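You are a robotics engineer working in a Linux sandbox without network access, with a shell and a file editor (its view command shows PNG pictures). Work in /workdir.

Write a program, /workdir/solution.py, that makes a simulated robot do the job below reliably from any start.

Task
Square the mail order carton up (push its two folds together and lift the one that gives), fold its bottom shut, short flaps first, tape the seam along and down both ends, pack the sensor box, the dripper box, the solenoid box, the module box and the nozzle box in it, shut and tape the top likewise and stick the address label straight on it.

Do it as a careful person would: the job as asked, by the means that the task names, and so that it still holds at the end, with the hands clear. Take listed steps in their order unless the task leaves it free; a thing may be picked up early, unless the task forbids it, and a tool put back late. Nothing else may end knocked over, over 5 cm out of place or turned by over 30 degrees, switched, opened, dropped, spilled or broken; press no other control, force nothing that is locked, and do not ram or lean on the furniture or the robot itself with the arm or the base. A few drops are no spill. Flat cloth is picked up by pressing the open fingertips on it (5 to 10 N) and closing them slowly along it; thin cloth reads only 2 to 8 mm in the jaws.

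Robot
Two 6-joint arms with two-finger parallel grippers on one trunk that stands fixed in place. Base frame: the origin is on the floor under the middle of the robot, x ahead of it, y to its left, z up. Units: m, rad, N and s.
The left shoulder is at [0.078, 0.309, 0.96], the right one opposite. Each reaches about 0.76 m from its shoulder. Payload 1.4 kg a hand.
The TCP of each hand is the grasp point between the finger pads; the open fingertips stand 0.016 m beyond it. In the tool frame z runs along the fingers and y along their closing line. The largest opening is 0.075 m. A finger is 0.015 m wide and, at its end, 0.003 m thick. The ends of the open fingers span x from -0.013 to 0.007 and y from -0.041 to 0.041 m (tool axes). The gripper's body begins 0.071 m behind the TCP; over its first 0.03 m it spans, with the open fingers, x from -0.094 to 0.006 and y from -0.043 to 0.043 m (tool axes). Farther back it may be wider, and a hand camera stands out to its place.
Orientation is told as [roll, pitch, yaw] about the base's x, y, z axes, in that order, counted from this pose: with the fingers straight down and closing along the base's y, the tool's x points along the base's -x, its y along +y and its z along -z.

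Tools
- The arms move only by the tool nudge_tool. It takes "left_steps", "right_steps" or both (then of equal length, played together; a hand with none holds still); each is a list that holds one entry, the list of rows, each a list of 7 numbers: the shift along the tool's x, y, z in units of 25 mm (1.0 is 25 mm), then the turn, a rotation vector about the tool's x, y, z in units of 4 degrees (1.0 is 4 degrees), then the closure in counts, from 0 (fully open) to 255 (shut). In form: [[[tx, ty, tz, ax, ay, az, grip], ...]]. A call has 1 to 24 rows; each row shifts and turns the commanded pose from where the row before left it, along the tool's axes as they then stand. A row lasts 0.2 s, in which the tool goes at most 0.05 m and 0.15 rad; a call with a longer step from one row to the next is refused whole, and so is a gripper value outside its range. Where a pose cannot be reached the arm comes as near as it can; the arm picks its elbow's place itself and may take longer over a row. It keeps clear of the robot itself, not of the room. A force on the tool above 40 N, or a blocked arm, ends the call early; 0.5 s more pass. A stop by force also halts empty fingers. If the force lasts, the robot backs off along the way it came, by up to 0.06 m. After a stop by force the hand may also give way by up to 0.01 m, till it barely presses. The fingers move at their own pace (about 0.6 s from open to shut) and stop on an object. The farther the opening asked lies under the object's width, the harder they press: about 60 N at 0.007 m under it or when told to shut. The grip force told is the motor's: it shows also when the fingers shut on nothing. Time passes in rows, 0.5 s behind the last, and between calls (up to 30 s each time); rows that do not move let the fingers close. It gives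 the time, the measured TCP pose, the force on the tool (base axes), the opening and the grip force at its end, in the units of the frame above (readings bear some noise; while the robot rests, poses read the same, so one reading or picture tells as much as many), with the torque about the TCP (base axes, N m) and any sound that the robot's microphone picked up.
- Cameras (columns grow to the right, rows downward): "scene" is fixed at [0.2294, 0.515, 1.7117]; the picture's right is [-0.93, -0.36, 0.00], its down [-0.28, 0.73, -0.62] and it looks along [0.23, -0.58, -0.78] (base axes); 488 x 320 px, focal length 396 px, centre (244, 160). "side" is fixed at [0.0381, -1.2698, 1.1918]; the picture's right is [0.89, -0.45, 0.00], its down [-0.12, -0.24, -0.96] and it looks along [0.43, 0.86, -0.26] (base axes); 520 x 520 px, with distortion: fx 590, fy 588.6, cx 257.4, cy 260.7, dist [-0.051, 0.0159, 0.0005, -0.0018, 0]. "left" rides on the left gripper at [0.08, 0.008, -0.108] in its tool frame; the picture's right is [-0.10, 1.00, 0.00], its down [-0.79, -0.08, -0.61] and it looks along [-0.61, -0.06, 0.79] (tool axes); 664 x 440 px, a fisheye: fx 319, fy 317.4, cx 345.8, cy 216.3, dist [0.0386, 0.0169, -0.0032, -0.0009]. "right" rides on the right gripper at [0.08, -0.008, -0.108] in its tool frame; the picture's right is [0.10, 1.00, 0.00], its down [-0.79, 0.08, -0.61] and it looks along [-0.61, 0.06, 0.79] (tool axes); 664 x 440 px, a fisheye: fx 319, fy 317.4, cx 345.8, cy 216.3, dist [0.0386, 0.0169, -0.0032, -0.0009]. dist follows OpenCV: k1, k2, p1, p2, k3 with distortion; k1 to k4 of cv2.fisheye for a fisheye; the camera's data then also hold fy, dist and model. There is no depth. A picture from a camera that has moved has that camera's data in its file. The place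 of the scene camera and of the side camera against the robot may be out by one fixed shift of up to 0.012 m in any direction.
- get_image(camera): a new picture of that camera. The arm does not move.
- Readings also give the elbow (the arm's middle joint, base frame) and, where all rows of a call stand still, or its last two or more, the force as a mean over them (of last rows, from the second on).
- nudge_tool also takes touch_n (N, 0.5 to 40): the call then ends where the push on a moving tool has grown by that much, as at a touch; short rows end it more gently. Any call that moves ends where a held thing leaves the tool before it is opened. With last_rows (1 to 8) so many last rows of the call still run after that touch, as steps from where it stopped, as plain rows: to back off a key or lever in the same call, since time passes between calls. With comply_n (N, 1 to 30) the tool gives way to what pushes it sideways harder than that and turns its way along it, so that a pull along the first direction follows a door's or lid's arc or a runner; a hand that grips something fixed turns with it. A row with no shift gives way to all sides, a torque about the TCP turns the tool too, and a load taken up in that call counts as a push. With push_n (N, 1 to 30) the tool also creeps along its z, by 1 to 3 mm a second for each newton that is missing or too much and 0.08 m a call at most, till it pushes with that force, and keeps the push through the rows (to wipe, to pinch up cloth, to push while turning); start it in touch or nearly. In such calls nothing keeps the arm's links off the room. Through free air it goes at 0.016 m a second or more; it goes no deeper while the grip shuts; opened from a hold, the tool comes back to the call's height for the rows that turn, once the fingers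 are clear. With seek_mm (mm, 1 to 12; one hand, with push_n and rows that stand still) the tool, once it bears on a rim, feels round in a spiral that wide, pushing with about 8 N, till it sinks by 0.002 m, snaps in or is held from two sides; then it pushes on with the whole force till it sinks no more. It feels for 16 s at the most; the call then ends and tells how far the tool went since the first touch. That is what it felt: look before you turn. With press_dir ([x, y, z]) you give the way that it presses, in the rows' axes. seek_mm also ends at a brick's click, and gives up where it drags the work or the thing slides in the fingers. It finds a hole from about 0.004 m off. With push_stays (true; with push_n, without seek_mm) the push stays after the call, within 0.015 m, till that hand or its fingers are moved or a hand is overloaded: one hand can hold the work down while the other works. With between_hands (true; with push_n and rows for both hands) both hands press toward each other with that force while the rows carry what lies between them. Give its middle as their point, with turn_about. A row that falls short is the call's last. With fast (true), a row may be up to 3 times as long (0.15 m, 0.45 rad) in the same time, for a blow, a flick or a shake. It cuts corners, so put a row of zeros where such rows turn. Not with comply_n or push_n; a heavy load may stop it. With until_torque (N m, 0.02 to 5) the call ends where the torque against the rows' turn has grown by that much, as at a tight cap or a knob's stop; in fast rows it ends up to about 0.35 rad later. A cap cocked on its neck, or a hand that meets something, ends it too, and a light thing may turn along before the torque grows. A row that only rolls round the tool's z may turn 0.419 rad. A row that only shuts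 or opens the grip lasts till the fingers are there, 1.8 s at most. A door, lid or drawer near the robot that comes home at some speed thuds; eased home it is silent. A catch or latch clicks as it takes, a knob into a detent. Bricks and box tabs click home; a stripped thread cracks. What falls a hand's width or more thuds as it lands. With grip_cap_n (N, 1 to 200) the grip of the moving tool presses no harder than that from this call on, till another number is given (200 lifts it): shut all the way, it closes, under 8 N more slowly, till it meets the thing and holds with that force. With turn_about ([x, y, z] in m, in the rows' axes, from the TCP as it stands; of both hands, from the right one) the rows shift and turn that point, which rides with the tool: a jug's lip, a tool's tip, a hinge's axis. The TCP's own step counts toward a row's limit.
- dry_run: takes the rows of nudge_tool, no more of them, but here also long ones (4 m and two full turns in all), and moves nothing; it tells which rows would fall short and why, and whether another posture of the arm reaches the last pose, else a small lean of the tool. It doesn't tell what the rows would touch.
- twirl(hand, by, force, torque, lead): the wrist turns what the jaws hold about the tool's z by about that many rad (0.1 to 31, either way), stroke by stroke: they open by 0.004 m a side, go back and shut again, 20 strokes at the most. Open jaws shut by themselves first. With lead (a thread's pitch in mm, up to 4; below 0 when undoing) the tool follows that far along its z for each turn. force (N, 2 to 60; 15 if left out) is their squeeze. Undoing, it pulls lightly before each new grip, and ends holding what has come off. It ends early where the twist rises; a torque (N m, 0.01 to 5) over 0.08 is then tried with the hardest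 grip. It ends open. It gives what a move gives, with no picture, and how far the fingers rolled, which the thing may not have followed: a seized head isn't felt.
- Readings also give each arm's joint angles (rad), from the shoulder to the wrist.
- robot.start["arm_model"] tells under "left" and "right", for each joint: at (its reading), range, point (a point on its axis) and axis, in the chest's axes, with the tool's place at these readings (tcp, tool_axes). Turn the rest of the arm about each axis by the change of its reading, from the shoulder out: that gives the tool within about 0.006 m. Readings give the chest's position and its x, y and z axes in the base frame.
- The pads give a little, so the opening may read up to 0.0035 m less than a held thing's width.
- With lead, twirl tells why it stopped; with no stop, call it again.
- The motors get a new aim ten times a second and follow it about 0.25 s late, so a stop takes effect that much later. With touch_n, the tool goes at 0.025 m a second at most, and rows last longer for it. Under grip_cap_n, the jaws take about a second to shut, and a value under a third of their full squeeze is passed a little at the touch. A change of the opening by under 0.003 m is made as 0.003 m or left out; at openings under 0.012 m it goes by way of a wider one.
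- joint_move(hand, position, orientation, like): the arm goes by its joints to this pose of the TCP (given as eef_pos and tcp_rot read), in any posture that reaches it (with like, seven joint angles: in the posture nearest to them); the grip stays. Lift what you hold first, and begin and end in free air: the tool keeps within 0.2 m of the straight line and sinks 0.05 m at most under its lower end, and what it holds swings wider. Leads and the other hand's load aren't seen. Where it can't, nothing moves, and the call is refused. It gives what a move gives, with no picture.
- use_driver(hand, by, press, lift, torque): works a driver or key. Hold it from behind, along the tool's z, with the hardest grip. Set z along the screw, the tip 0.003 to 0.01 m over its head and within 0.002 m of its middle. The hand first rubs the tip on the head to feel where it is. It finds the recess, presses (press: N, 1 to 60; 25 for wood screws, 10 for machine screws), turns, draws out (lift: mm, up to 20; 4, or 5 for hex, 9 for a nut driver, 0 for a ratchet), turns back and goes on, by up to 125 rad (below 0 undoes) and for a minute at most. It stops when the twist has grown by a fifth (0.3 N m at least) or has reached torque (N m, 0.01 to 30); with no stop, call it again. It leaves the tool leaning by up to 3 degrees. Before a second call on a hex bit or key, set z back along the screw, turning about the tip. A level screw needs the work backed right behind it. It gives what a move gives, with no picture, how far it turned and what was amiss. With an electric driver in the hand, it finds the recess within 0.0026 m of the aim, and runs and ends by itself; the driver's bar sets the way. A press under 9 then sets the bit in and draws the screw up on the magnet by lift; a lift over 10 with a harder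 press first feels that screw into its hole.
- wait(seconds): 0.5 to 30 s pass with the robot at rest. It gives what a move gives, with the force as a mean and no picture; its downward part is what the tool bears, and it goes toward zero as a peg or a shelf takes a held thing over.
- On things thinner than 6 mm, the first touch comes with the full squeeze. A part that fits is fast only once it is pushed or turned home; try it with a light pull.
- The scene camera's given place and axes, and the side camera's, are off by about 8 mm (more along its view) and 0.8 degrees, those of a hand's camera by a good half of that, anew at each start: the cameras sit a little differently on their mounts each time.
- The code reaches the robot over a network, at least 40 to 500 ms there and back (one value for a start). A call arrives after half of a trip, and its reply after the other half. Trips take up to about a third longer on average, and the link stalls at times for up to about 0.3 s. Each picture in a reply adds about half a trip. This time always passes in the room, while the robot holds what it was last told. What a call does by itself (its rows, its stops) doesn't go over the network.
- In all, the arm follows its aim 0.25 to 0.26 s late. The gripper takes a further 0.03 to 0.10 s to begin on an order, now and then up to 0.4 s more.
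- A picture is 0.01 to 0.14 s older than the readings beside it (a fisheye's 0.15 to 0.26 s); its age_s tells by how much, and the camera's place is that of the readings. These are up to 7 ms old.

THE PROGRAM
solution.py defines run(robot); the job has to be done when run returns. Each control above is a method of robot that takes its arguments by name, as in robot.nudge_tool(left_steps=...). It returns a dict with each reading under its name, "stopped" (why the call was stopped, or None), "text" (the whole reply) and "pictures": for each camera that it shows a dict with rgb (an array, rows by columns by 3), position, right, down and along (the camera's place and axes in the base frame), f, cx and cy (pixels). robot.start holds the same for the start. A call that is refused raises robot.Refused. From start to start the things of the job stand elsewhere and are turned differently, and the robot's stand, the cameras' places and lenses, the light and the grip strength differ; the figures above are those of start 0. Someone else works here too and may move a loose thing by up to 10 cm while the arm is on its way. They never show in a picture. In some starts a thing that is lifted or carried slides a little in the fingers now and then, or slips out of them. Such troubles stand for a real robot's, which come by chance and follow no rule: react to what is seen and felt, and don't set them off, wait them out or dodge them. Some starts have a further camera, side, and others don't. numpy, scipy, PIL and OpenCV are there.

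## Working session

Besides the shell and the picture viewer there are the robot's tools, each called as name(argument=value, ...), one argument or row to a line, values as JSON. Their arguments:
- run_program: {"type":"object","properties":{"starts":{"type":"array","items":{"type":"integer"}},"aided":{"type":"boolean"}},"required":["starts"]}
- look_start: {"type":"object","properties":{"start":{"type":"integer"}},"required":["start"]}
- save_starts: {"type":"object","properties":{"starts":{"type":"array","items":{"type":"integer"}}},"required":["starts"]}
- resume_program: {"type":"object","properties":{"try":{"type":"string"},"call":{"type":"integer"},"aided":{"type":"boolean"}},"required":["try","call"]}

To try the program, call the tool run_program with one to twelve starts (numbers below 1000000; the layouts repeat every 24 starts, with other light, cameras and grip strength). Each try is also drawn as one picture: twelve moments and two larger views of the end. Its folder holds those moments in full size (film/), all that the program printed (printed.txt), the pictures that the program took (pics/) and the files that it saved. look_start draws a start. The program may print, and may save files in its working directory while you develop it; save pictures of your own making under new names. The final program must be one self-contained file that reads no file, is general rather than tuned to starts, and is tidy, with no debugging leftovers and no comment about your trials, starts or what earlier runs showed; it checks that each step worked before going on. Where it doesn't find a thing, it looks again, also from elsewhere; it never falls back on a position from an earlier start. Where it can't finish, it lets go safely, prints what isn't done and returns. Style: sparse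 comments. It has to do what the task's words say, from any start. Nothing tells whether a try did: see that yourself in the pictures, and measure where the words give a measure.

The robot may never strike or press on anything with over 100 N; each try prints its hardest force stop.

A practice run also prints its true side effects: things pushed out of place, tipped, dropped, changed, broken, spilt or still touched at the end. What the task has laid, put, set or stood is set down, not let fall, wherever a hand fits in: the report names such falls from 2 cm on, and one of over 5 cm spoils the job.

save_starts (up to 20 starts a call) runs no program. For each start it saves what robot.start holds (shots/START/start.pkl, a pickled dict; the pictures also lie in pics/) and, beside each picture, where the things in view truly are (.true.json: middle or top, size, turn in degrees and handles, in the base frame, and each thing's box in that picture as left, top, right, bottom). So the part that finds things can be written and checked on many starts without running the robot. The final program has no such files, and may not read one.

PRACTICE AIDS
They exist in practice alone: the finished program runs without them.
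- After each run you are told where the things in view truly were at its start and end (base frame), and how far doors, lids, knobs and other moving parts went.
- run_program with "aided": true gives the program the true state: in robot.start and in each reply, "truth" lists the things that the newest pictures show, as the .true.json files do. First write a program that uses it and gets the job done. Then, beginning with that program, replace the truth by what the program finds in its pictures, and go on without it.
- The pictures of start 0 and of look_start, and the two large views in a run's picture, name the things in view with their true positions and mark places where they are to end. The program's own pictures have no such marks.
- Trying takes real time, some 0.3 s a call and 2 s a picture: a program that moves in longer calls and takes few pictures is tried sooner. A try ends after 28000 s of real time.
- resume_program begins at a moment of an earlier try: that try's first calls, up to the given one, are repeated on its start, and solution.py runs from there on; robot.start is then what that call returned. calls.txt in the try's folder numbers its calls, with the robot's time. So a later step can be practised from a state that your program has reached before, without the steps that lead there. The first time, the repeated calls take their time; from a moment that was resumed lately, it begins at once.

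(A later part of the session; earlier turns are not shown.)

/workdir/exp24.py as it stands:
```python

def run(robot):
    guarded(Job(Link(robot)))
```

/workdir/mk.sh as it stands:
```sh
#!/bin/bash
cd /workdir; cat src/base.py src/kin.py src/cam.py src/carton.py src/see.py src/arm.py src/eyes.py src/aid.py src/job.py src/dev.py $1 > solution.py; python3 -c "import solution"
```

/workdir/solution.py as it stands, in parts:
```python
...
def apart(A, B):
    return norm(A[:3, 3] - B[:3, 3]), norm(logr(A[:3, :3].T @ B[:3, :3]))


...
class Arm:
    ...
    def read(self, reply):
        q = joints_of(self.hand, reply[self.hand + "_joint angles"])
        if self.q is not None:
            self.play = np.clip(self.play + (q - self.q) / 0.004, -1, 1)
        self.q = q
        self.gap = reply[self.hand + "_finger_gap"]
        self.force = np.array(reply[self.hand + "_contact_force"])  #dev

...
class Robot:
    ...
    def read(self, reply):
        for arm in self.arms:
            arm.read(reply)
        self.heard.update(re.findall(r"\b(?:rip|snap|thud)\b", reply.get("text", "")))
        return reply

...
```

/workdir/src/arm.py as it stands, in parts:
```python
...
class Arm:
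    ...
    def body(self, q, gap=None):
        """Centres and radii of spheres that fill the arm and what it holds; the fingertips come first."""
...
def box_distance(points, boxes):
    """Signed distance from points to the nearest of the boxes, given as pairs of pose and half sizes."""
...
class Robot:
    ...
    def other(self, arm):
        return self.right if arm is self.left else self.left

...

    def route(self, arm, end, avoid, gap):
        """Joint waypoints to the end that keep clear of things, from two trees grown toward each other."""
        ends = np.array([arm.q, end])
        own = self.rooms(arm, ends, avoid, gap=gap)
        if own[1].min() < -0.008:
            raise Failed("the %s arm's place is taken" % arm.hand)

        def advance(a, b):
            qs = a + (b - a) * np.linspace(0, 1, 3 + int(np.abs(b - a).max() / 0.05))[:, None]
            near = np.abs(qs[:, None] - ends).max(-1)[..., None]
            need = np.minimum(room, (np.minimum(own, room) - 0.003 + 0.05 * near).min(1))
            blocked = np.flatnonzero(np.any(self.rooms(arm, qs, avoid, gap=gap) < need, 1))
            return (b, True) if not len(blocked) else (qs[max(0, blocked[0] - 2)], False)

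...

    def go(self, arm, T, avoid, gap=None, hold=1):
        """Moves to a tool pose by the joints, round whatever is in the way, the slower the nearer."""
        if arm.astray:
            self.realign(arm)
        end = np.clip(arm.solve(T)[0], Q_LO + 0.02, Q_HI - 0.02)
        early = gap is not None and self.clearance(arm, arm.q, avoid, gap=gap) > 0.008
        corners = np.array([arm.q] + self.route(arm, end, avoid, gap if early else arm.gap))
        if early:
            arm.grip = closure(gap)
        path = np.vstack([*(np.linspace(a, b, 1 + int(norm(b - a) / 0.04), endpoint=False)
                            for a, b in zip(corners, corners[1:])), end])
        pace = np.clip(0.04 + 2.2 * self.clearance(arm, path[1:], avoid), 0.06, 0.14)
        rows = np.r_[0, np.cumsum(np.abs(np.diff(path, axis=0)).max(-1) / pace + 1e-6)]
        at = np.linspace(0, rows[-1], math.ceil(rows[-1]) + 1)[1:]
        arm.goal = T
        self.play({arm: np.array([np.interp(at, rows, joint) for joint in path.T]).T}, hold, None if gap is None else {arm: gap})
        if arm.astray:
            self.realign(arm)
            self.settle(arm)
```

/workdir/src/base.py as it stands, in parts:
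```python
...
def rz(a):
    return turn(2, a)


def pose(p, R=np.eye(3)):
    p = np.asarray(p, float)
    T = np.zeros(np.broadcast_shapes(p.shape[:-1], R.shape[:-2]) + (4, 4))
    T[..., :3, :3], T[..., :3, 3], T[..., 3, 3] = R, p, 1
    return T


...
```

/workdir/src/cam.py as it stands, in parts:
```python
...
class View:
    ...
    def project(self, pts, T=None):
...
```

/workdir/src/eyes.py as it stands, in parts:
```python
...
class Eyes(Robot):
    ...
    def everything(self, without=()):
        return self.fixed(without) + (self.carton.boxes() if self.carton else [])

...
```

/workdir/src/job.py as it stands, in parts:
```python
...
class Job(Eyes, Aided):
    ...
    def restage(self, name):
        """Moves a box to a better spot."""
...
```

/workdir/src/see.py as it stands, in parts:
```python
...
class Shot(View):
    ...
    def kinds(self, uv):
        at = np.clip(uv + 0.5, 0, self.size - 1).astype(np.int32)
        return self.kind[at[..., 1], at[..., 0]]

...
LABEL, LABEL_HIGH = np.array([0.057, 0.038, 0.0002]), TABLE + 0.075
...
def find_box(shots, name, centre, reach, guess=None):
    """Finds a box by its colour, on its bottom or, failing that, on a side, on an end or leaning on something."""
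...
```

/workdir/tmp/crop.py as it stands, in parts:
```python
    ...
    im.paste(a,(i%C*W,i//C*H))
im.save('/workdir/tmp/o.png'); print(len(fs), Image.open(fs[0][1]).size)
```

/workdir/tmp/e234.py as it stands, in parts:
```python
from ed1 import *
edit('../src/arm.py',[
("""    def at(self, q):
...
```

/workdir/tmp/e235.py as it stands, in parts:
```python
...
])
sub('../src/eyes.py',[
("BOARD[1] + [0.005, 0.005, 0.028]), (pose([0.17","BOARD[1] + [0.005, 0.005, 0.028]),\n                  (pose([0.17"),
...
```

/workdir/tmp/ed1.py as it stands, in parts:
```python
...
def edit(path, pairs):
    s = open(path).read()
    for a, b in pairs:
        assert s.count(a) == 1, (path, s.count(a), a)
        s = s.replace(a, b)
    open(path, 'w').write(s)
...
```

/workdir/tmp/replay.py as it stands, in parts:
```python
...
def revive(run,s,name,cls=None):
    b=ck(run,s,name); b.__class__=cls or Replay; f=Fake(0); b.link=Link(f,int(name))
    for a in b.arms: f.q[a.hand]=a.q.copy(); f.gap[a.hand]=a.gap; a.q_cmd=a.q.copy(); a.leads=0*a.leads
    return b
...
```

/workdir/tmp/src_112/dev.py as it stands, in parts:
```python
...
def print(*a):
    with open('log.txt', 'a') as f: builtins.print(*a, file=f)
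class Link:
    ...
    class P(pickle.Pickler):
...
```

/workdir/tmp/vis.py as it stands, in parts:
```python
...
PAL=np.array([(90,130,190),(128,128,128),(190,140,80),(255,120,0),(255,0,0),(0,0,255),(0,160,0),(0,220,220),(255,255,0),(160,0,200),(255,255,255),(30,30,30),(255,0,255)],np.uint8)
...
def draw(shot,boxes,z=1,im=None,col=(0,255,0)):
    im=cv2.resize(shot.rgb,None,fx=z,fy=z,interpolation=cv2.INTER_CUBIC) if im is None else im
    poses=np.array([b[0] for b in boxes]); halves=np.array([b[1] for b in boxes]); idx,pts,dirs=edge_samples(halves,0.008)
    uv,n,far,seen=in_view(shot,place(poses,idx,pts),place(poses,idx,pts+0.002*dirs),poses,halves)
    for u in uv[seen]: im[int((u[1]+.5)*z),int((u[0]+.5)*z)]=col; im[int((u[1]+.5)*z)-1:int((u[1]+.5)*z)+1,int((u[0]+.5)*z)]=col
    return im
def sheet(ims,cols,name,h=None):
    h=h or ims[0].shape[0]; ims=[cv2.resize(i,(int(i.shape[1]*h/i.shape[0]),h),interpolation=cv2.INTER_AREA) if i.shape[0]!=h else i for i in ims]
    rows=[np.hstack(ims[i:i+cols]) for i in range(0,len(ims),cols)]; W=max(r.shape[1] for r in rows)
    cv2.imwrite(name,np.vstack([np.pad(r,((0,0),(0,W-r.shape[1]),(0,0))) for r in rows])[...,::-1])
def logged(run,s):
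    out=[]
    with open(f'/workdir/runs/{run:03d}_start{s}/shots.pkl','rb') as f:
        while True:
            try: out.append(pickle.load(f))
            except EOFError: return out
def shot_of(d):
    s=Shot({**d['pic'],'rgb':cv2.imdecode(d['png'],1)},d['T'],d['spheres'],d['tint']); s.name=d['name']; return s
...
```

```bash
cd /workdir; sed -n '17,80p' runs/114_start194/log.txt | cut -c1-170; cat tmp/vis.py | head -70
```

```text
  [90] module 0.68 [0.486 0.251]
  [90] nozzle 0.80 [ 0.715 -0.065]
[90 150s] == turn the tape gun round
move gun [ 0.42 -0.7 ] 9.999999999999998 tilt 29.999999999999996 askew [0. 0. 0.] 2.0 1.674967045526778
  [96] gun 0.90 [ 0.568 -0.529]
gun gap 0.0218
  [109] gun 0.83 [ 0.418 -0.701]
[109 178s] == make room
restage dripper left 1.0 at [0.    0.    0.005] tilt 0.0
  [114] dripper 0.97 [0.407 0.028]
took dripper 0.0472 [ 0.1 -1.6  3. ]
   to [0.428 0.4  ]
  [126] dripper 0.95 [0.417 0.399]
restage nozzle right -0.24 at [0.    0.011 0.008] tilt 50.0
lane nozzle [ 0.715 -0.065] [-0.055 -0.023  0.   ] -0.24 -> 1.0
NEAR LABEL right None 10 min 0.029 at 74 1 ends 0.57 0.09 [ 0.715 -0.232  0.841]
  [133] nozzle 0.81 [ 0.714 -0.068]
  [142] nozzle 0.73 [ 0.713 -0.063]
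restage nozzle right -0.28 at [0.    0.011 0.008] tilt 50.0
lane nozzle [ 0.713 -0.063] [-0.042 -0.042  0.   ] -0.28 -> 1.0
  [147] nozzle 0.81 [ 0.712 -0.067]
  [154] nozzle 1.01 [ 0.668 -0.108]
restage nozzle right 1.0 at [0.    0.    0.008] tilt 45.0
  [159] nozzle 0.94 [ 0.668 -0.109]
took nozzle 0.0589 [-0.3 -0.6  3. ]
   to [0.353 0.275]
  [169] nozzle 1.02 [0.355 0.277]
[169 283s] == draw back
[169 283s] == draw back
[169 283s] == draw back
[169 283s] == draw back
Not done: shutting and taping the bottom, packing the module box, packing the nozzle box, packing the sensor box, packing the dripper box, packing the solenoid box, shutt
END t 294 cpu 16 taped 0 packed 0 gun 0 label 0
import sys; sys.path.insert(0,'/workdir/tmp')
from col import *
PAL=np.array([(90,130,190),(128,128,128),(190,140,80),(255,120,0),(255,0,0),(0,0,255),(0,160,0),(0,220,220),(255,255,0),(160,0,200),(255,255,255),(30,30,30),(255,0,255)],np.uint8)
def start_shots(s,cams=('scene','side','left','right')):
    st=pickle.load(open(f'shots/{s}/start.pkl','rb')); arms=[Arm(h) for h in SIDE]
    for a in arms: a.read(st)
    B=[a.body(a.q) for a in arms]; sph=(np.vstack([b[0] for b in B]),np.concatenate([b[1] for b in B]))
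    return {c:Shot(st['pictures'][c],View(st['pictures'][c]).T,sph) for c in cams}
def draw(shot,boxes,z=1,im=None,col=(0,255,0)):
    im=cv2.resize(shot.rgb,None,fx=z,fy=z,interpolation=cv2.INTER_CUBIC) if im is None else im
    poses=np.array([b[0] for b in boxes]); halves=np.array([b[1] for b in boxes]); idx,pts,dirs=edge_samples(halves,0.008)
    uv,n,far,seen=in_view(shot,place(poses,idx,pts),place(poses,idx,pts+0.002*dirs),poses,halves)
    for u in uv[seen]: im[int((u[1]+.5)*z),int((u[0]+.5)*z)]=col; im[int((u[1]+.5)*z)-1:int((u[1]+.5)*z)+1,int((u[0]+.5)*z)]=col
    return im
def sheet(ims,cols,name,h=None):
    h=h or ims[0].shape[0]; ims=[cv2.resize(i,(int(i.shape[1]*h/i.shape[0]),h),interpolation=cv2.INTER_AREA) if i.shape[0]!=h else i for i in ims]
    rows=[np.hstack(ims[i:i+cols]) for i in range(0,len(ims),cols)]; W=max(r.shape[1] for r in rows)
    cv2.imwrite(name,np.vstack([np.pad(r,((0,0),(0,W-r.shape[1]),(0,0))) for r in rows])[...,::-1])
def logged(run,s):
    out=[]
    with open(f'/workdir/runs/{run:03d}_start{s}/shots.pkl','rb') as f:
        while True:
            try: out.append(pickle.load(f))
            except EOFError: return out
def shot_of(d):
    s=Shot({**d['pic'],'rgb':cv2.imdecode(d['png'],1)},d['T'],d['spheres'],d['tint']); s.name=d['name']; return s
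def ck(run,s,name):
    n,d,truth=pickle.load(open(f'/workdir/runs/{run:03d}_start{s}/ck_{name}.pkl','rb')); b=Job.__new__(Job); b.__dict__.update(unpack(pickle.loads(d),{})); upgrade(b); return b
def yaw_of(T): return math.atan2(T[1,0],T[0,0])/D2R
```

```bash
cd /workdir; ls runs/111_start170 | head -20 | tr '\n' ' '; cat tmp/replay.py | head -60; sed -n 1,60p tmp/fake.py
```

```text
calls.txt ck_0.pkl ck_1018.pkl ck_1019.pkl ck_102.pkl ck_158.pkl ck_174.pkl ck_187.pkl ck_210.pkl ck_240.pkl ck_270.pkl ck_290.pkl ck_308.pkl ck_326.pkl ck_342.pkl ck_363.pkl ck_380.pkl ck_399.pkl ck_417.pkl ck_434.pkl # re-plans a step offline from a checkpoint and prints the room along each played path
import sys; sys.path.insert(0,'/workdir/tmp')
from fake import *
from builtins import print as P
NM=['tip']*4+['fing']*12+['palm']*6+['body']*3+['cam']*3
def revive(run,s,name,cls=None):
    b=ck(run,s,name); b.__class__=cls or Replay; f=Fake(0); b.link=Link(f,int(name))
    for a in b.arms: f.q[a.hand]=a.q.copy(); f.gap[a.hand]=a.gap; a.q_cmd=a.q.copy(); a.leads=0*a.leads
    return b
class Replay(Ideal):
    def play(b,paths,hold=1,grips=None):
        for arm,qs in paths.items():
            qs=np.vstack([arm.q,qs]); c,r=arm.body(qs); d=box_distance(c,b.carton.boxes())-r
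            k=d.argmin(1); names=NM+['held']*(len(r)-39)+['link']*11
            P(' ',b.link.n,arm.hand,'gap %.3f'%arm.gap,'room',' '.join('%d%s'%(d[i,j]*1e3,names[j][0]) for i,j in enumerate(k)))
        return super().play(paths,hold,grips)
    def confirm(b,*a): raise Failed('confirm')
if __name__=='__main__':
    os.makedirs('/workdir/tmp/rp',exist_ok=True)
    for spec in sys.argv[1:]:
        os.chdir('/workdir'); b=revive(*[int(x) for x in spec.split(':')[:2]],spec.split(':')[2]); os.chdir('/workdir/tmp/rp'); open('log.txt','w')
        w,m,*a=b.next_step(); P(spec,w)
        try: m(*a)
        except Failed as e: P('  ',e)
# offline stand-in: ideal arms, things are where the program believes
import sys,json,glob,os; sys.path.insert(0,'/workdir/tmp')
from vis import *
import solution
class Fake:
    class Refused(Exception): pass
    def __init__(self,s=0):
        self.start=pickle.load(open(f'/workdir/shots/{s}/start.pkl','rb')); self.start.pop('truth',None)
        self.q={h:joints_of(h,self.start[h+'_joint angles']) for h in SIDE}; self.gap={h:0.075 for h in SIDE}; self.t=0; self.stop=0
    def reply(self):
        r={'stopped':None,'text':'','time_s':self.t}
        for h,q in self.q.items():
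            s=-SIDE[h]; r[h+'_joint angles']=[s*q[0],q[1],0,q[2]+math.pi/2,q[3]+math.pi/2,s*q[4]+math.pi/2,s*q[5]]
            r[h+'_finger_gap']=self.gap[h]; r[h+'_contact_force']=[0,0,0]
        return r
    def joint_move(self,**k): return self.reply()
    def wait(self,**k): return self.reply()
    def nudge_tool(self,**k):
        for h in SIDE:
            if h+'_steps' in k:
                T=fk(h,self.q[h])
                for r in k[h+'_steps'][0]: T=T@pose(np.array(r[:3])*0.025,rotv(np.array(r[3:6])*4*D2R)); self.gap[h]=max(0.075*(1-r[6]/255),self.stop if r[6]==255 and (k.get('grip_cap_n') or self.gap[h]==self.stop) else 0)
                self.q[h]=ik(h,T)[0]; n=len(k[h+'_steps'][0])
        self.t+=0.2*n+0.9
        return self.reply()
class Ideal(Job):
    def setup(b,s):
        os.chdir('/workdir'); T=truth(s); sh=list(start_shots(s).values()); os.makedirs(f'/workdir/tmp/fk{s}',exist_ok=True); os.chdir(f'/workdir/tmp/fk{s}'); open('log.txt','w')
        b.carton=Carton(true_carton(T)); b.calibrated=True; b.unknown=[]
        for a in b.arms: a.leads=0*a.leads; b.sync(a)
        for n,v in BOXES.items():
            t=T.get(n+' box'); b.things[n]=(pose(t['centre'],rz(t['yaw']*D2R)),np.array(v[1])/2) if t else find_box(sh,n,*AREAS[n])[:2]
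        t=T['address label']; b.things['feeder']=pose(t['centre'],rz((t['yaw']+90)*D2R)),np.zeros(3)
        b.things['gun']=find_gun(sh,*(AREAS['gun'] if s!=13 else ((0.58,-0.53),0.08)))[:2]; P,h,share=find_board(sh,*AREAS['board'])
        b.things['board']=(P if share>0.4 else pose([0.8,-0.3,TABLE])),h
        b.edge=find_edge(sh,grid((0,),np.linspace(-0.75,0.3,40),(TABLE,)).T,EX,np.arange(0.15,0.5,0.01)); r=-find_edge(sh,grid(np.linspace(0.4,0.75,20),(0,),(TABLE,)).T,-EY,np.arange(-0.8,-0.25,0.01)); b.rims=r-1.4,r
        solution.print('edge',b.edge,r,'gun',b.things['gun'][0][:2,3],'board',P[:2,3],share)
    def shoot(b,*c): return [None]
    def seek(b,name,shots=()): pass
    def glance(b,arm,name): b.link.robot.stop=0.02 if name=='gun' else 2*b.things[name][1][1]; return np.eye(4)
    def pinch(b,arm,f): b.link.robot.stop=0; super().pinch(arm,f)
    def take_label(b): b.link.robot.stop=0; super().take_label()
    def confirm(b,*a): return [None]
    def has_slid(b,*a): return False
    def see_carton(b,*arms): b.look(b.carton.middle[:3,3]+0.04*EZ*b.carton.stands,0.38,arms)
    def aid_step(b,words): solution.print('[%d %.0fs] == %s'%(b.link.n,b.link.t,words))
    def roll(b,S,along,up,tilt,push=(0,0),speed=0.04):
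        b.follow({b.right:b.rolling(S,along,up,tilt)},speed); end=LONG/2+CARD; b.heard|={'rip'}
        return along+0.02*(0.003<up<0.01 and along<-end),up-0.02*(along>end+0.005)
    def check_gun(b):
        gun=b.right.T@inv(b.grasp); b.view_along(b.left, apply(gun, HANDLE[0][:3, 3]), gun[:3, :3] @ [0, 0.92, 0.4], (0.2, 0.25, 0.3), (0, 15, 30), 'looking at the tape gun')
    def tape_shows(b): return True
    def is_gone(b,*a): return False
    def aid_note(b,*a): pass
solution.label_share=lambda s,P: np.float64(P[2,3]>0.83); solution.fit_label=lambda s,P: P
solution.LEADS[:]=0; solution.STIFF[:]=1e9
if __name__=='__main__':
    for s in map(int,sys.argv[1:]):
        b=Ideal(Link(Fake(s))); b.setup(s); guarded(b); L=open('log.txt').read().split('\n')
        builtins.print(s,L[-2],*[l for l in L if l.startswith(("Couldn","Gave",'  File')) or 'Error' in l][:6],sep='\n   ',flush=True)
```

```bash
cd /workdir; cat > tmp/nz.py <<'E'
import sys; sys.path.insert(0,'/workdir/tmp')
from vis import *
from builtins import print
L=logged(111,170)
print([(d['n'] if 'n' in d else list(d.keys()),d['name']) for d in L[:1]])
key=[k for k in L[0] if k not in('pic','png','T','spheres','tint','name')][0]
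ims=[]
for d in L:
    if 126<=d[key]<=150 and d['name']!='scene':
        s=shot_of(d); c=s.project(np.array([[0.677,-0.065,0.755]]))[0].astype(int)
        if not(0<c[0]<664 and 0<c[1]<440): continue
        yy,xx=np.mgrid[:440,:664]; k=PAL[s.kinds(np.c_[xx.ravel(),yy.ravel()]).reshape(440,664)]
        def cut(a): return cv2.resize(np.pad(a,((60,60),(60,60),(0,0)))[c[1]:c[1]+120,c[0]:c[0]+120],None,fx=1.5,fy=1.5,interpolation=cv2.INTER_NEAREST)
        ims.append(np.vstack([cut(s.rgb),cut(k)])); print(d[key],d['name'],s.tone[c[1],c[0]])
sheet(ims,8,'tmp/o.png')
E
python3 tmp/nz.py; sed -n '/^KINDS/,/^def among/p' src/see.py | head -90
```

```text
[(5, 'scene')]
128 right [ 0.122 -0.117  0.034]
129 left [ 0.355 -1.396 -0.981]
133 left [ 0.337 -1.25  -0.394]
134 right [ 0.122 -0.115  0.073]
139 left [ 0.337 -1.226 -0.427]
140 right [ 0.268 -0.664 -0.035]
144 left [ 0.156 -0.147 -0.982]
145 right [ 0.138 -0.128  0.118]
148 right [ 0.118 -0.114 -0.217]
KINDS = [*dict.fromkeys(colour[0] for colour in COLOURS), "white", "dark", "hidden"]
KIND_OF = np.array([KINDS.index(colour[0]) for colour in COLOURS], np.uint8)[
    norm(grid(*[np.arange(-80, 80) / 50] * 2).T[:, None] - [colour[1:] for colour in COLOURS]).argmin(1)].reshape(160, 160)
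TABLE_SPOTS = grid(np.linspace(0.38, 0.8, 30), np.linspace(-0.75, 0.35, 70), (TABLE,)).T


def worth(rest=-0.25, **given):
    """What a point of a model gains by falling on each kind of pixel."""
    return np.array([{"table": -1, "dark": 0, "hidden": 0, **given}.get(kind, rest) for kind in KINDS], np.float32)


def among(*kinds):
```

View /workdir/tmp/o.png

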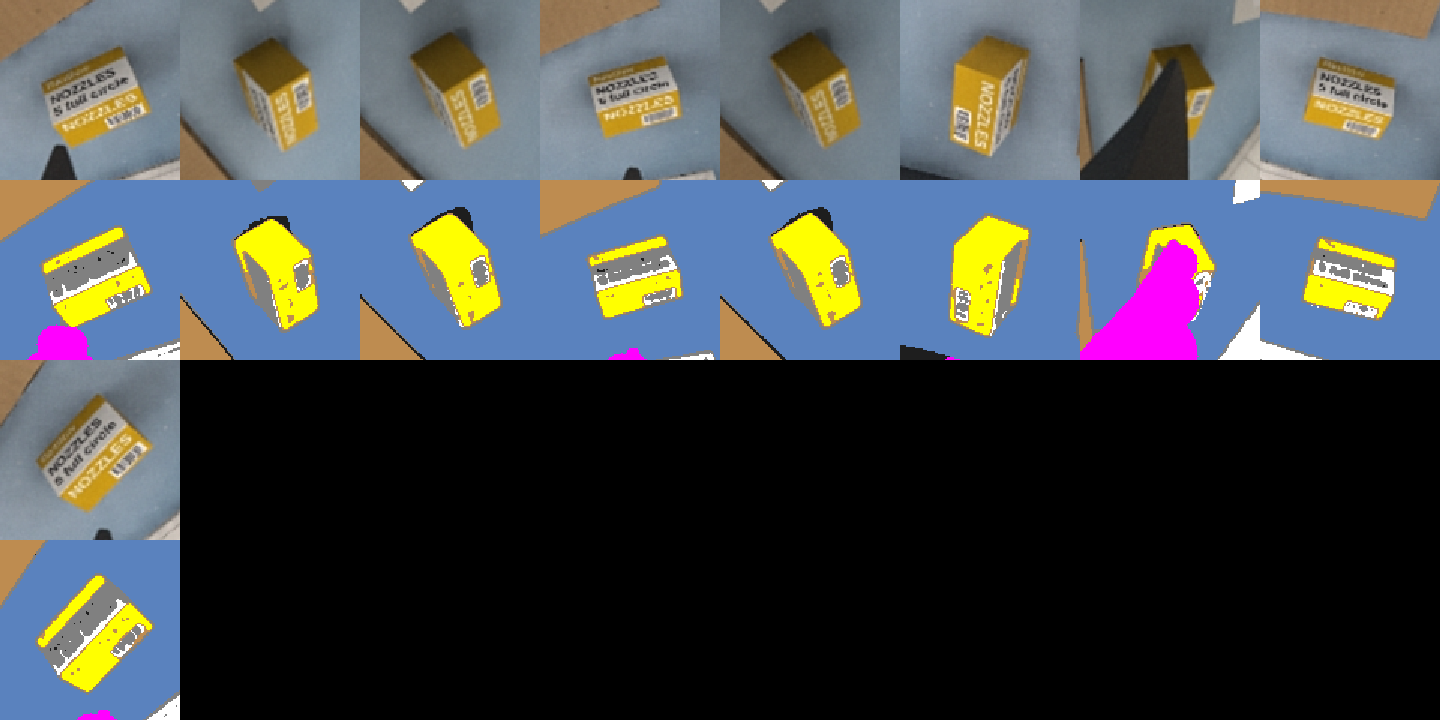

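```bash
cd /workdir; sed -n '/^def in_view/,/^def face_points/p' src/see.py | head -100; sed -n 205,208p src/see.py; sed -n '/def make_out/,/def seek/p' src/eyes.py; sed -n '/def glance/,/^$/p' src/eyes.py
```

```text
def in_view(shot, points, ahead, poses, halves):
    """Pixels, picture normals and distances of edge points, and which of them the boxes leave in view."""
    uv = shot.project(points)
    along = shot.project(ahead) - uv
    rays, far = unit(points - shot.T[:3, 3]), norm(points - shot.T[:3, 3])
    seen = np.all((uv > 4) & (uv < shot.size - 5), 1) & (norm(along) * far > 0.25 * shot.f[0] * norm(ahead - points))
    seen &= hit_depth(shot.T[:3, 3], rays, poses, halves) > far - 0.002
    return uv, unit(along[:, ::-1] * [1, -1] + 1e-9), far, seen


def scan(shots, points, gains, make, axes, count=1):
    """Searches a grid for poses at which the points fall well on their colours; gives the best few with their scores."""
    gains = np.broadcast_to(gains, (len(points), len(KINDS)))

    def score(X):
        T = make(X)
        P = points @ np.swapaxes(T[:, :3, :3], 1, 2) + T[:, None, :3, 3]
        return sum(gains[np.arange(len(points)), shot.kinds(shot.project(P))].mean(1) for shot in shots)

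    cells, step = grid(*axes).T, np.array([axis[1] - axis[0] for axis in axes])
    moves, scores, found = grid(*[(-1, 0, 1)] * len(axes)).T * step, score(cells), []
    for _ in range(count):
        X = cells[np.argsort(-scores)[:12]]
        for level in (2, 4):
            X = np.unique((X[:, None] + moves / level).reshape(-1, len(axes)), axis=0)
            rated = score(X)
            X = X[np.argsort(-rated)[:12]]
        found.append((X[0], rated.max()))
        scores[np.all(np.abs(cells - X[0]) < 2.1 * step, 1)] = -np.inf
    return found


def fit(shots, shape, halves, sigma, inside, spans, x=None, inner=False, step=0.008):
    """Fits the parameters of boxes to the edges in the shots; gives them, their information and the share of the outline found."""
    idx, pts, dirs = edge_samples(halves, step)
    prior = np.diag(np.asarray(sigma, float) ** -2)
    x = np.zeros(len(sigma)) if x is None else x
    for span in spans:
        poses = np.array([shape(x + 1e-4 * e) for e in np.eye(len(x) + 1, len(x), -1)])
        points, ahead = place(poses, idx, pts), place(poses[0], idx, pts + 0.002 * dirs)
        rows = []
        for shot in shots:
            uv, normal, far, seen = in_view(shot, points[0], ahead, poses[0], halves)
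            k = np.flatnonzero(seen)
            if len(k) > 3:
                rays = shot.rays(uv[k] + normal[k] * np.array([0.1, 2.5, -0.1, -2.5])[:, None, None]).reshape(-1, 3)
                plus, minus = np.isfinite(hit_depth(shot.T[:3, 3], rays, poses[0], halves)).reshape(2, 2, -1).any(1)
                normal[k[plus]] *= -1
                k, rim = k[inner | (plus != minus)], (plus != minus)[inner | (plus != minus)]
            if len(k) > 3:
                reach = np.maximum(span * shot.f[0] / far[k], 2.5)
                slopes = ((shot.project(points[1:, k]) - uv[k]) * normal[k]).sum(-1).T / 1e-4
                rows.append((slopes, reach, rim, *shot.edges(uv[k], normal[k], reach, inside, rim)))
        if not rows:
            return x, prior, 0.0
        J, reach, rim, offset, strength, open_view = (np.concatenate(column) for column in zip(*rows))
        dx = np.zeros(len(x))
        for share in (0.6, 0.4, 0.25, 0.25):
            scale = np.maximum(share * reach, 0.8)
            miss = offset - J @ dx
            weight = strength * np.where(rim, 1, 0.4) / (scale ** 2 + miss ** 2) / (1 + (miss / scale) ** 2 / 4)
            info = (J.T * weight) @ J / 4 + prior
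            dx = np.linalg.solve(info, J.T @ (weight * offset) / 4 - prior @ x)
        x = x + dx
    found = (strength > 0.3) & (np.abs(offset - J @ dx) < 0.6 * reach)
    return x, info, (found & rim & open_view).sum() / ((rim & open_view).sum() + 6)


def planar(x):
    x = np.asarray(x, float)
    return pose(x[..., :3] * [1, 1, 0], rz(x[..., 2]))


def placed(x):
    """A shift over the table and a turn; with six numbers, also a rise and two tilts."""
    return planar(x) if x.shape[-1] == 3 else planar(x) @ pose(x[..., 3:4] * EZ, ry(x[..., 4]) @ rx(x[..., 5]))


def face_points(poses, halves, count):
BOXES = {"sensor": ("blue", (0.085, 0.05, 0.04)), "dripper": ("green", (0.075, 0.048, 0.035)),
         "solenoid": ("red", (0.065, 0.045, 0.04)),
         "module": ("teal", (0.06, 0.042, 0.032)), "nozzle": ("yellow", (0.06, 0.04, 0.03))}
CARD_COLOURS, ON_CARD = among("card", "tape"), worth(-0.7, card=0.4, tape=0)
    def make_out(self, shots, name, centre, reach, guess):
        T, half, share = find_thing([shot.hide(self.carton) if self.carton.shear > 0.5 else shot for shot in shots],
                                    name, centre, reach, guess)
        if name in BOXES and guess is not None and T[:3, 0] @ guess[:3, 0] < 0:
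            T = T @ pose(np.zeros(3), rz(math.pi))
        return T, half, share

    def seek(self, name, shots=()):
    def glance(self, arm, name):
        """Checks from close by that a thing is still where it was; gives the small move that it is off by."""
        (old, size), shots = self.things[name], self.shoot(arm, "scene")
        T, half, share = self.make_out(shots, name, old[:2, 3], 0.12, old)
        T, half, share = self.aid_thing(name, T, half, share, old)  #dev
        moved = np.any(np.array(apart(T, old)) > [0.014, 0.2]) or np.any(half != size)
        if share > 0.4 and not moved:
            self.things[name] = T, half
            return T @ inv(old)
        if share > 0.55 or self.is_gone(shots, name):
            self.doubtful.add(name)
            raise Failed("the %s isn't where it was" % name)
        return np.eye(4)
```

```bash
cd /workdir; ./mk.sh exp24.py; cat > tmp/halo.py <<'E'
import sys; sys.path.insert(0,'/workdir/tmp')
from replay import *
class H(Ideal):
    def play(b,paths,hold=1,grips=None):
        for arm,qs in paths.items():
            qs=np.vstack([arm.q,qs]); qs=np.vstack([np.linspace(p,q,4) for p,q in zip(qs,qs[1:])]); c,r=arm.body(qs); d=box_distance(c,[(b.things['feeder'][0],LABEL)])-r
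            if d.min()<0.06:
                i,k=np.unravel_index(d.argmin(),d.shape); P('  ',arm.hand,arm.holds,len(qs)//4,'min %.3f'%d.min(),'ball',k,'of',len(r),c[i,k].round(3),'ends %.3f %.3f'%(d[0].min(),d[-1].min()))
        return super().play(paths,hold,grips)
for seed,(dx,dy,dyaw) in enumerate([(0,0,0),(0,0,0),(0.005,0,0.3),(-0.01,0,-0.3),(0,-0.01,0.2),(-0.01,-0.01,0),(0.004,0.004,0),(-0.005,0,0.5)]):
    os.chdir('/workdir'); b=revive(111,170,'174',H); os.chdir('/workdir/tmp/rp'); open('log.txt','w'); b.rng=np.random.default_rng(seed)
    T,h=b.things['nozzle']; b.things['nozzle']=pose([dx,dy,0])@T@pose(np.zeros(3),rz(dyaw)),h
    P(seed,h)
    try: b.restage('nozzle')
    except Failed as e: P('  ',e)
E
python3 tmp/halo.py
```

```text
0 [0.03  0.015 0.02 ]
   right None 5 min 0.056 ball 8 of 41 [ 0.642 -0.015  0.815] ends 0.065 0.056
   right nozzle 7 min 0.025 ball 30 of 53 [0.635 0.061 0.852] ends 0.086 0.267
1 [0.03  0.015 0.02 ]
   right None 5 min 0.056 ball 8 of 41 [ 0.642 -0.015  0.815] ends 0.065 0.056
   right nozzle 7 min 0.028 ball 30 of 53 [0.62  0.104 0.853] ends 0.086 0.267
2 [0.03  0.015 0.02 ]
   right nozzle 7 min 0.026 ball 30 of 53 [0.636 0.052 0.852] ends 0.091 0.267
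3 [0.03  0.015 0.02 ]
   right None 5 min 0.047 ball 8 of 41 [ 0.645 -0.006  0.815] ends 0.056 0.047
   right nozzle 9 min 0.029 ball 38 of 53 [0.638 0.048 0.856] ends 0.075 0.266
4 [0.03  0.015 0.02 ]
   right nozzle 10 min 0.028 ball 30 of 53 [0.628 0.076 0.854] ends 0.099 0.267
5 [0.03  0.015 0.02 ]
   right nozzle 8 min 0.031 ball 38 of 53 [0.611 0.033 0.819] ends 0.096 0.267
6 [0.03  0.015 0.02 ]
   right None 5 min 0.051 ball 8 of 41 [ 0.646 -0.011  0.815] ends 0.062 0.052
   right nozzle 7 min 0.027 ball 38 of 53 [0.649 0.044 0.855] ends 0.082 0.267
7 [0.03  0.015 0.02 ]
   right nozzle 6 min 0.031 ball 30 of 53 [0.647 0.048 0.86 ] ends 0.088 0.269
```

```bash
cd /workdir; grep -n "self.go(\|def everything" src/*.py | cut -c1-170; sed -n '/def fixed/,/def shoot/p' src/eyes.py | head -30; sed -n '/^def box_distance/,/^$/p' src/*.py
grep -h -E "^  \[[0-9]+\] (sensor|dripper|solenoid|module|nozzle|gun|feeder|board) 0\.(3[3-9]|4[0-2])" runs/10[4-9]_*/log.txt runs/11[0-2]_*/log.txt -H | cut -c6-90 | head -50
```

```text
src/eyes.py:81:    def everything(self, without=()):
src/eyes.py:85:        self.go(arm, T, self.everything(), gap, hold)
    def fixed(self, without=()):
        """Boxes that stand for all on the table but the carton."""
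        boxes = [(pose([self.edge + 0.5, -0.1, TABLE - 0.03]), np.array([0.5, 1.0, 0.03]))] * ("table" not in without)
        for name, (T, half) in self.things.items():
            if name not in (*without, *self.packed, self.left.holds, self.right.holds):
                boxes += [(T @ P, size) for P, size in BULK.get(name, [(np.eye(4), half)])]
        return boxes + self.unknown

    def everything(self, without=()):
        return self.fixed(without) + (self.carton.boxes() if self.carton else [])

    def reach(self, arm, T, gap=None, hold=1):
        self.go(arm, T, self.everything(), gap, hold)

    def hides(self, arm, q, target, size):
        """How far the arm reaches into the scene camera's view of a thing of this size."""
        centres, radii = arm.body(q)
        far = norm(target - self.scene)
        beside = (norm(np.cross(centres - target, (self.scene - target) / far)) - radii) * far / norm(centres - self.scene)
        return np.maximum(size - beside.min(-1), 0)

    def park(self, arm):
        headings = arm.side * np.arange(35, 96, 10) * D2R
        options = tip_pose(arm.base + 0.27 * rz(headings)[..., 0], aimed(headings, 0.15))
        hidden = self.hides(arm, arm.solve(options)[0], np.array([0.46, -0.14, TABLE]), 0.28)
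        T = options[np.argmin(hidden + 0.03 * np.abs(headings))]
        if apart(T, arm.goal)[0] > 0.01:
            self.reach(arm, T)

    def shoot(self, *cameras):
def box_distance(points, boxes):
    """Signed distance from points to the nearest of the boxes, given as pairs of pose and half sizes."""
    nearest = np.full(points.shape[:-1], 1.0)
    for T, half in boxes:
        d = np.abs((points - T[:3, 3]) @ T[:3, :3]) - half
        nearest = np.minimum(nearest, norm(np.maximum(d, 0)) + np.minimum(d.max(-1), 0))
    return nearest

104_start122/log.txt:  [77] feeder 0.41 [ 0.791 -0.217]
104_start122/log.txt:  [138] nozzle 0.36 [ 0.684 -0.073]
104_start125/log.txt:  [76] board 0.41 [ 0.793 -0.215]
104_start125/log.txt:  [79] board 0.41 [ 0.793 -0.212]
104_start127/log.txt:  [86] solenoid 0.37 [ 0.563 -0.438]
104_start127/log.txt:  [89] solenoid 0.33 [ 0.551 -0.471]
104_start127/log.txt:  [92] solenoid 0.36 [ 0.551 -0.438]
104_start129/log.txt:  [73] board 0.40 [ 0.756 -0.229]
104_start132/log.txt:  [77] solenoid 0.34 [ 0.599 -0.387]
104_start132/log.txt:  [80] solenoid 0.33 [ 0.6   -0.386]
104_start134/log.txt:  [76] nozzle 0.35 [0.719 0.145]
104_start137/log.txt:  [74] board 0.42 [ 0.809 -0.329]
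107_start138/log.txt:  [144] gun 0.39 [ 0.578 -0.498]
107_start138/log.txt:  [163] gun 0.38 [ 0.419 -0.665]
107_start138/log.txt:  [169] gun 0.37 [ 0.419 -0.657]
107_start138/log.txt:  [172] gun 0.41 [ 0.415 -0.653]
107_start138/log.txt:  [175] gun 0.33 [ 0.438 -0.656]
107_start138/log.txt:  [178] gun 0.38 [ 0.432 -0.649]
107_start138/log.txt:  [441] gun 0.40 [ 0.435 -0.65 ]
107_start138/log.txt:  [466] gun 0.41 [ 0.605 -0.477]
107_start138/log.txt:  [469] gun 0.39 [ 0.606 -0.476]
111_start160/log.txt:  [557] module 0.41 [0.46  0.443]
111_start163/log.txt:  [75] board 0.39 [ 0.767 -0.326]
111_start170/log.txt:  [146] nozzle 0.40 [ 0.683 -0.064]
111_start170/log.txt:  [155] nozzle 0.42 [ 0.677 -0.064]
111_start170/log.txt:  [158] nozzle 0.35 [ 0.675 -0.058]
111_start170/log.txt:  [169] nozzle 0.35 [ 0.677 -0.066]
111_start170/log.txt:  [178] nozzle 0.40 [ 0.674 -0.065]
111_start171/log.txt:  [80] board 0.39 [ 0.867 -0.386]
111_start171/log.txt:  [81] board 0.38 [ 0.867 -0.386]
111_start171/log.txt:  [82] board 0.39 [ 0.867 -0.386]
112_start180/log.txt:  [77] solenoid 0.33 [ 0.619 -0.395]
```

```bash
cd /workdir; cat > tmp/nz2.py <<'E'
import sys; sys.path.insert(0,'/workdir/tmp')
from vis import *
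from builtins import print
L=logged(111,170)
ims=[]
for lo,hi in ((126,130),(131,135),(136,141),(142,146),(147,149),(150,155),(156,158),(165,169),(176,178)):
    sh=[shot_of(d) for d in L if lo<=d['n']<=hi]
    out=[]
    for sub in [sh]+[[s] for s in sh]:
        T,h,s=find_box(sub,'nozzle',(0.677,-0.064),0.05); out.append('%s %.2f %s h%d'%('+'.join(x.name[0] for x in sub),s,(T[:2,3]*1e3).round(),h[2]*2e3))
        if sub is sh and len(ims)<10:
            for s in sh:
                c=s.project(T[None,:3,3])[0].astype(int)*3
                if s.name!='scene' and 0<c[0]<1990 and 0<c[1]<1320: ims.append(np.pad(draw(s,[(T,h)],3),((140,140),(140,140),(0,0)))[c[1]:c[1]+280,c[0]:c[0]+280])
    print(hi,' | '.join(out))
sheet(ims,5,'tmp/o.png')
E
python3 tmp/nz2.py; sed -n '/    def edges/,/^def /p' src/see.py
```

```text
130 r+l+s 0.43 [678. -64.] h40 | r 0.68 [684. -64.] h30 | l 0.45 [678. -67.] h40 | s 0.21 [675. -71.] h30
135 l+r+s 0.47 [678. -65.] h40 | l 0.38 [678. -64.] h40 | r 0.76 [684. -65.] h30 | s 0.19 [673. -72.] h30
141 l+r+s 0.44 [677. -63.] h40 | l 0.40 [678. -64.] h40 | r 0.54 [676. -64.] h40 | s 0.20 [675. -71.] h30
146 l+r+s 0.39 [677. -65.] h40 | l 0.10 [679. -66.] h30 | r 0.64 [686. -61.] h30 | s 0.20 [675. -70.] h30
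149 r+s 0.49 [680. -65.] h30 | r 0.72 [680. -65.] h30 | s 0.20 [675. -70.] h30
155 r+l+s 0.42 [677. -65.] h40 | r 0.54 [676. -65.] h40 | l 0.42 [679. -62.] h40 | s 0.18 [673. -74.] h30
158 l+s 0.31 [678. -55.] h30 | l 0.41 [692. -50.] h30 | s 0.19 [681. -54.] h30
169 l+r+s 0.34 [676. -63.] h40 | l 0.54 [678. -64.] h40 | r 0.62 [673. -65.] h40 | s 0.20 [672. -71.] h30
178 r+s 0.30 [681. -59.] h30 | r 0.24 [762. -68.] h30 | s 0.07 [657. -81.] h30
    def edges(self, uv, normal, span, inside, rim):
        """Looks along normals for an edge of a thing of the inside colours: gives its offset, its strength, and if it could show."""
        t = np.arange(-math.ceil(span.max()) - 3, math.ceil(span.max()) + 4.0)
        line = uv[:, None] + normal[:, None] * t[:, None]
        aside = normal[:, None, ::-1] * [1.0, -1.0]
        tone = sum(self.sample(self.tone, line + k * aside) for k in (-1.2, 0, 1.2)) / 3
        step = norm((tone[:, 3:-1] - tone[:, 1:-3]) * [1.5, 1.5, 1])
        before, here, after = step[:, :-2], step[:, 1:-1], step[:, 2:]
        kind, t = self.kinds(line), t[3:-3]
        blind = among("hidden", *["dark"] * (not inside[KINDS.index("white")]))[kind]
        inner, outer = inside[kind[:, :-6]] | inside[kind[:, 1:-5]], inside[kind[:, 6:]] & inside[kind[:, 5:-1]]
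        fits = np.where(rim[:, None], inner & ~outer & ~blind[:, 6:], (inner | outer) & (kind[:, 3:-3] != len(KINDS) - 1))
        strength = np.minimum(here / 0.3, 1) * (fits & (here >= before) & (here >= after) & (np.abs(t) <= span[:, None]))
        rows, k = np.arange(len(uv)), np.argmax(strength / (1 + (t / span[:, None]) ** 2), 1)
        a, b, c = before[rows, k], here[rows, k], after[rows, k]
        middle = len(t) // 2
        return t[k] + 0.5 * (a - c) / np.minimum(a - 2 * b + c, -1e-6), strength[rows, k], ~blind[:, middle:middle + 7:6].any(1)


def hit_depth(origin, dirs, poses, halves):
```

View /workdir/tmp/o.png

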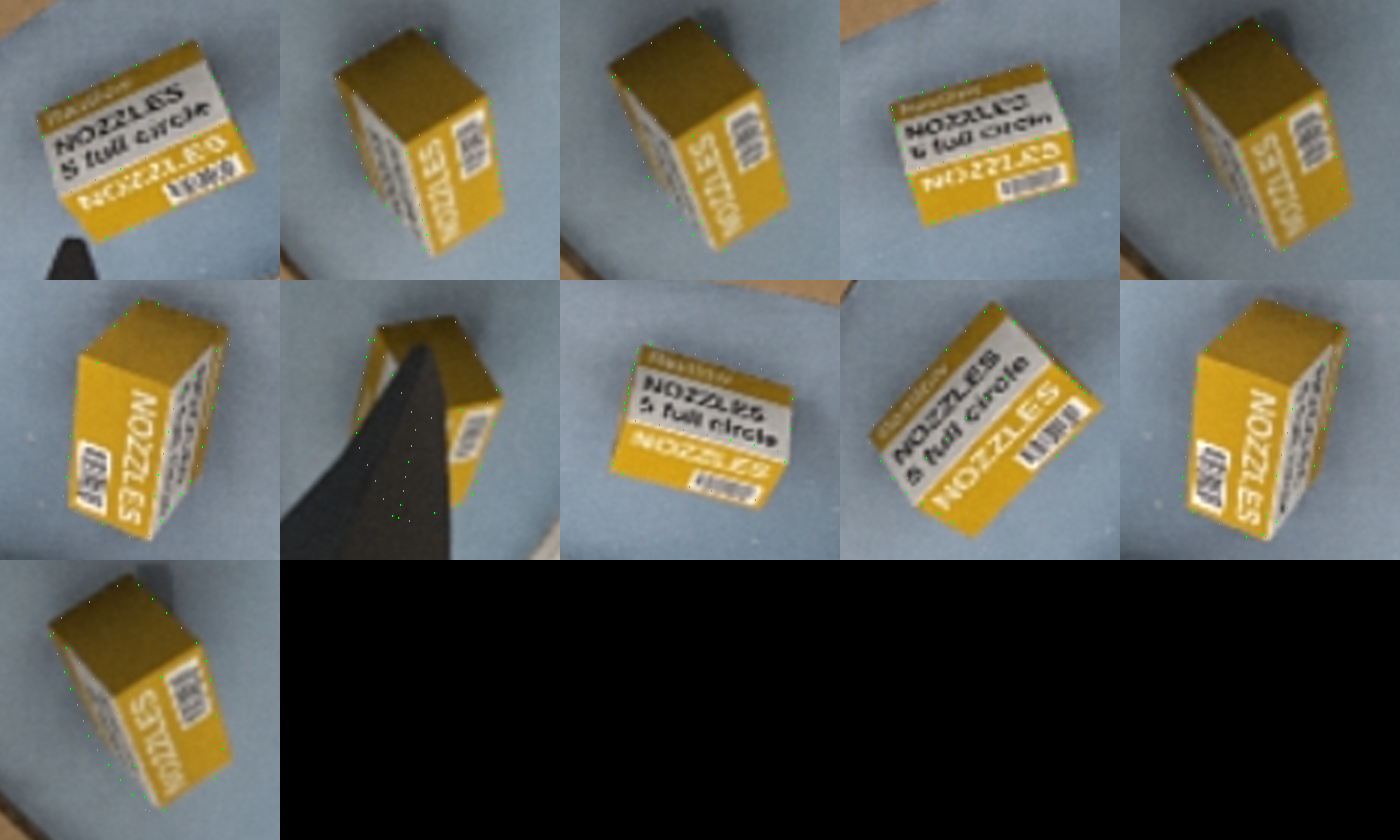

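```bash
cd /workdir; cp -r src tmp/src_run113; cp runs/113_start194/solution.py tmp/solution_113.py; cat > tmp/e1.py <<'E'
from ed1 import *
edit('../src/arm.py',[
('''    def route(self, arm, end, avoid, gap):
        """Joint waypoints to the end that keep clear of things, from two trees grown toward each other."""
        ends = np.array([arm.q, end])
        own = self.rooms(arm, ends, avoid, gap=gap)
''','''    def route(self, arm, end, avoid, sticky, gap):
        """Joint waypoints to the end that keep clear of things, and well clear of sticky ones, from two trees grown toward each other."""
        def rooms(qs):
            centres, radii = arm.body(qs, gap)
            return np.hstack([self.rooms(arm, qs, avoid, gap=gap), 0.4 * (box_distance(centres, sticky) - radii)])

        ends = np.array([arm.q, end])
        own = rooms(ends)
'''),
('np.any(self.rooms(arm, qs, avoid, gap=gap) < need, 1)','np.any(rooms(qs) < need, 1)'),
('def go(self, arm, T, avoid, gap=None, hold=1):','def go(self, arm, T, avoid, sticky, gap, hold):'),
('self.route(arm, end, avoid, gap if','self.route(arm, end, avoid, sticky, gap if'),
])
edit('../src/eyes.py',[
('''        self.go(arm, T, self.everything(), gap, hold)
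''','''        label = [(self.things["feeder"][0], LABEL)] if "feeder" in self.things else []
        self.go(arm, T, self.everything(), label, gap, hold)
'''),
])
E
(cd tmp; python3 e1.py); ./mk.sh exp24.py; python3 tmp/halo.py
cat > tmp/nz3.py <<'E'
import sys; sys.path.insert(0,'/workdir/tmp')
from vis import *
import solution
from builtins import print
old=solution.find
def new(shots,parts,colours,*a,**k):
    return old(shots,parts,(*colours,'grey'),*a,**k)
for run,s,name,rs,where in ((111,170,'nozzle',((126,130),(131,135),(136,141),(142,146),(147,149),(150,155),(156,158),(165,169),(176,178)),((0.677,-0.064),0.1)),
    (104,127,'solenoid',((84,86),(87,89),(90,92)),((0.56,-0.44),0.05)),(104,132,'solenoid',((75,77),(78,80)),((0.6,-0.387),0.05)),(104,134,'nozzle',((70,76),),((0.719,0.145),0.05)),(112,180,'solenoid',((70,77),),((0.62,-0.395),0.05))):
    L=logged(run,s); out=[]
    for lo,hi in rs:
        sh=[shot_of(d) for d in L if lo<=d['n']<=hi]; o=''
        for f in (old,new):
            solution.find=f; T,h,sc=find_box(sh,name,*where); o+='%.2f/h%d '%(sc,h[2]*2e3)
        out.append(o)
    print(run,s,name,' | '.join(out))
E
python3 tmp/nz3.py
```

```text
0 [0.03  0.015 0.02 ]
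   right None 5 min 0.056 ball 8 of 41 [ 0.642 -0.015  0.815] ends 0.065 0.056
1 [0.03  0.015 0.02 ]
   right None 5 min 0.056 ball 8 of 41 [ 0.642 -0.015  0.815] ends 0.065 0.056
2 [0.03  0.015 0.02 ]
3 [0.03  0.015 0.02 ]
   right None 5 min 0.047 ball 8 of 41 [ 0.645 -0.006  0.815] ends 0.056 0.047
4 [0.03  0.015 0.02 ]
5 [0.03  0.015 0.02 ]
6 [0.03  0.015 0.02 ]
   right None 5 min 0.051 ball 8 of 41 [ 0.646 -0.011  0.815] ends 0.062 0.052
7 [0.03  0.015 0.02 ]
111 170 nozzle 0.43/h40 0.51/h40  | 0.47/h40 0.52/h40  | 0.44/h40 0.56/h40  | 0.39/h40 0.42/h40  | 0.42/h40 0.59/h40  | 0.42/h40 0.52/h40  | 0.31/h30 0.38/h40  | 0.34/h40 0.41/h40  | 0.30/h30 0.45/h30 
104 127 solenoid 0.38/h40 0.43/h40  | 0.30/h40 0.31/h40  | 0.37/h40 0.37/h40 
104 132 solenoid 0.35/h40 0.35/h40  | 0.36/h40 0.36/h40 
104 134 nozzle 0.34/h30 0.36/h30 
112 180 solenoid 0.34/h40 0.34/h40 
```

```bash
cd /workdir; cat > tmp/nz4.py <<'E'
import sys,re,random; sys.path.insert(0,'/workdir/tmp')
from vis import *
import solution
from builtins import print
old=solution.find
def new(shots,parts,colours,*a,**k):
    return old(shots,parts,(*colours,'grey'),*a,**k)
random.seed(1)
for run,s in [(112,x) for x in range(172,184)] if sys.argv[1]=='a' else [(111,x) for x in range(160,172)]:
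    L=logged(run,s); txt=open(f'/workdir/runs/{run}_start{s}/log.txt').read().split('== square')[0]
    F=re.findall(r'\[(\d+)\] (sensor|dripper|solenoid|module|nozzle) (\S+) \[ *(\S+) +(\S+) *\]',txt); F=[f for f in F if float(f[2])>0.5][:7]
    R=[]
    for n,name,sc,x,y in F:
        sh={d['name']:d for d in L if int(n)-4<=d['n']<=int(n)}; sh=[shot_of(d) for d in sh.values()]; o=[]
        for f in (old,new):
            solution.find=f; T,h,c=find_box(sh,name,(float(x),float(y)),0.05); o.append((T,h,c))
        R.append((o[0][2],o[1][2],apart(o[0][0],o[1][0])[0]*1e3,np.any(o[0][1]!=o[1][1])))
    R=np.array(R); print(run,s,'old %.2f new %.2f worst change %.2f shift %.1f flips %d'%(R[:,0].mean(),R[:,1].mean(),(R[:,1]-R[:,0]).min(),R[:,2].max(),R[:,3].sum()),flush=True)
E
(timeout 550 python3 tmp/nz4.py a > tmp/a.txt & timeout 550 python3 tmp/nz4.py b > tmp/b.txt; wait); cat tmp/a.txt tmp/b.txt
```

```text
112 172 old 0.55 new 0.55 worst change -0.04 shift 24.0 flips 0
112 173 old 0.75 new 0.78 worst change -0.05 shift 1.3 flips 0
112 174 old 0.66 new 0.65 worst change -0.08 shift 0.1 flips 0
112 175 old 0.80 new 0.84 worst change -0.06 shift 0.6 flips 0
112 176 old 0.60 new 0.61 worst change -0.03 shift 10.9 flips 0
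112 177 old 0.64 new 0.64 worst change -0.06 shift 0.8 flips 0
112 178 old 0.68 new 0.70 worst change -0.07 shift 1.2 flips 0
112 179 old 0.32 new 0.31 worst change -0.04 shift 0.9 flips 0
112 180 old 0.60 new 0.59 worst change -0.04 shift 29.1 flips 0
112 181 old 0.27 new 0.28 worst change 0.00 shift 3.2 flips 0
112 182 old 0.83 new 0.81 worst change -0.11 shift 0.3 flips 0
112 183 old 0.58 new 0.63 worst change -0.03 shift 5.6 flips 0
111 160 old 0.57 new 0.59 worst change -0.21 shift 0.6 flips 0
111 161 old 0.49 new 0.53 worst change -0.03 shift 10.2 flips 0
111 162 old 0.67 new 0.67 worst change -0.04 shift 2.4 flips 0
111 163 old 0.44 new 0.47 worst change -0.01 shift 18.6 flips 0
111 164 old 0.64 new 0.65 worst change -0.09 shift 2.8 flips 0
111 165 old 0.50 new 0.51 worst change -0.09 shift 0.2 flips 0
111 166 old 0.30 new 0.30 worst change -0.06 shift 17.4 flips 0
111 167 old 0.79 new 0.80 worst change -0.05 shift 0.2 flips 0
111 168 old 0.57 new 0.50 worst change -0.21 shift 7.3 flips 0
111 169 old 0.68 new 0.68 worst change -0.13 shift 1.0 flips 0
111 170 old 0.76 new 0.75 worst change -0.17 shift 0.1 flips 0
111 171 old 0.34 new 0.30 worst change -0.13 shift 2.3 flips 0
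```

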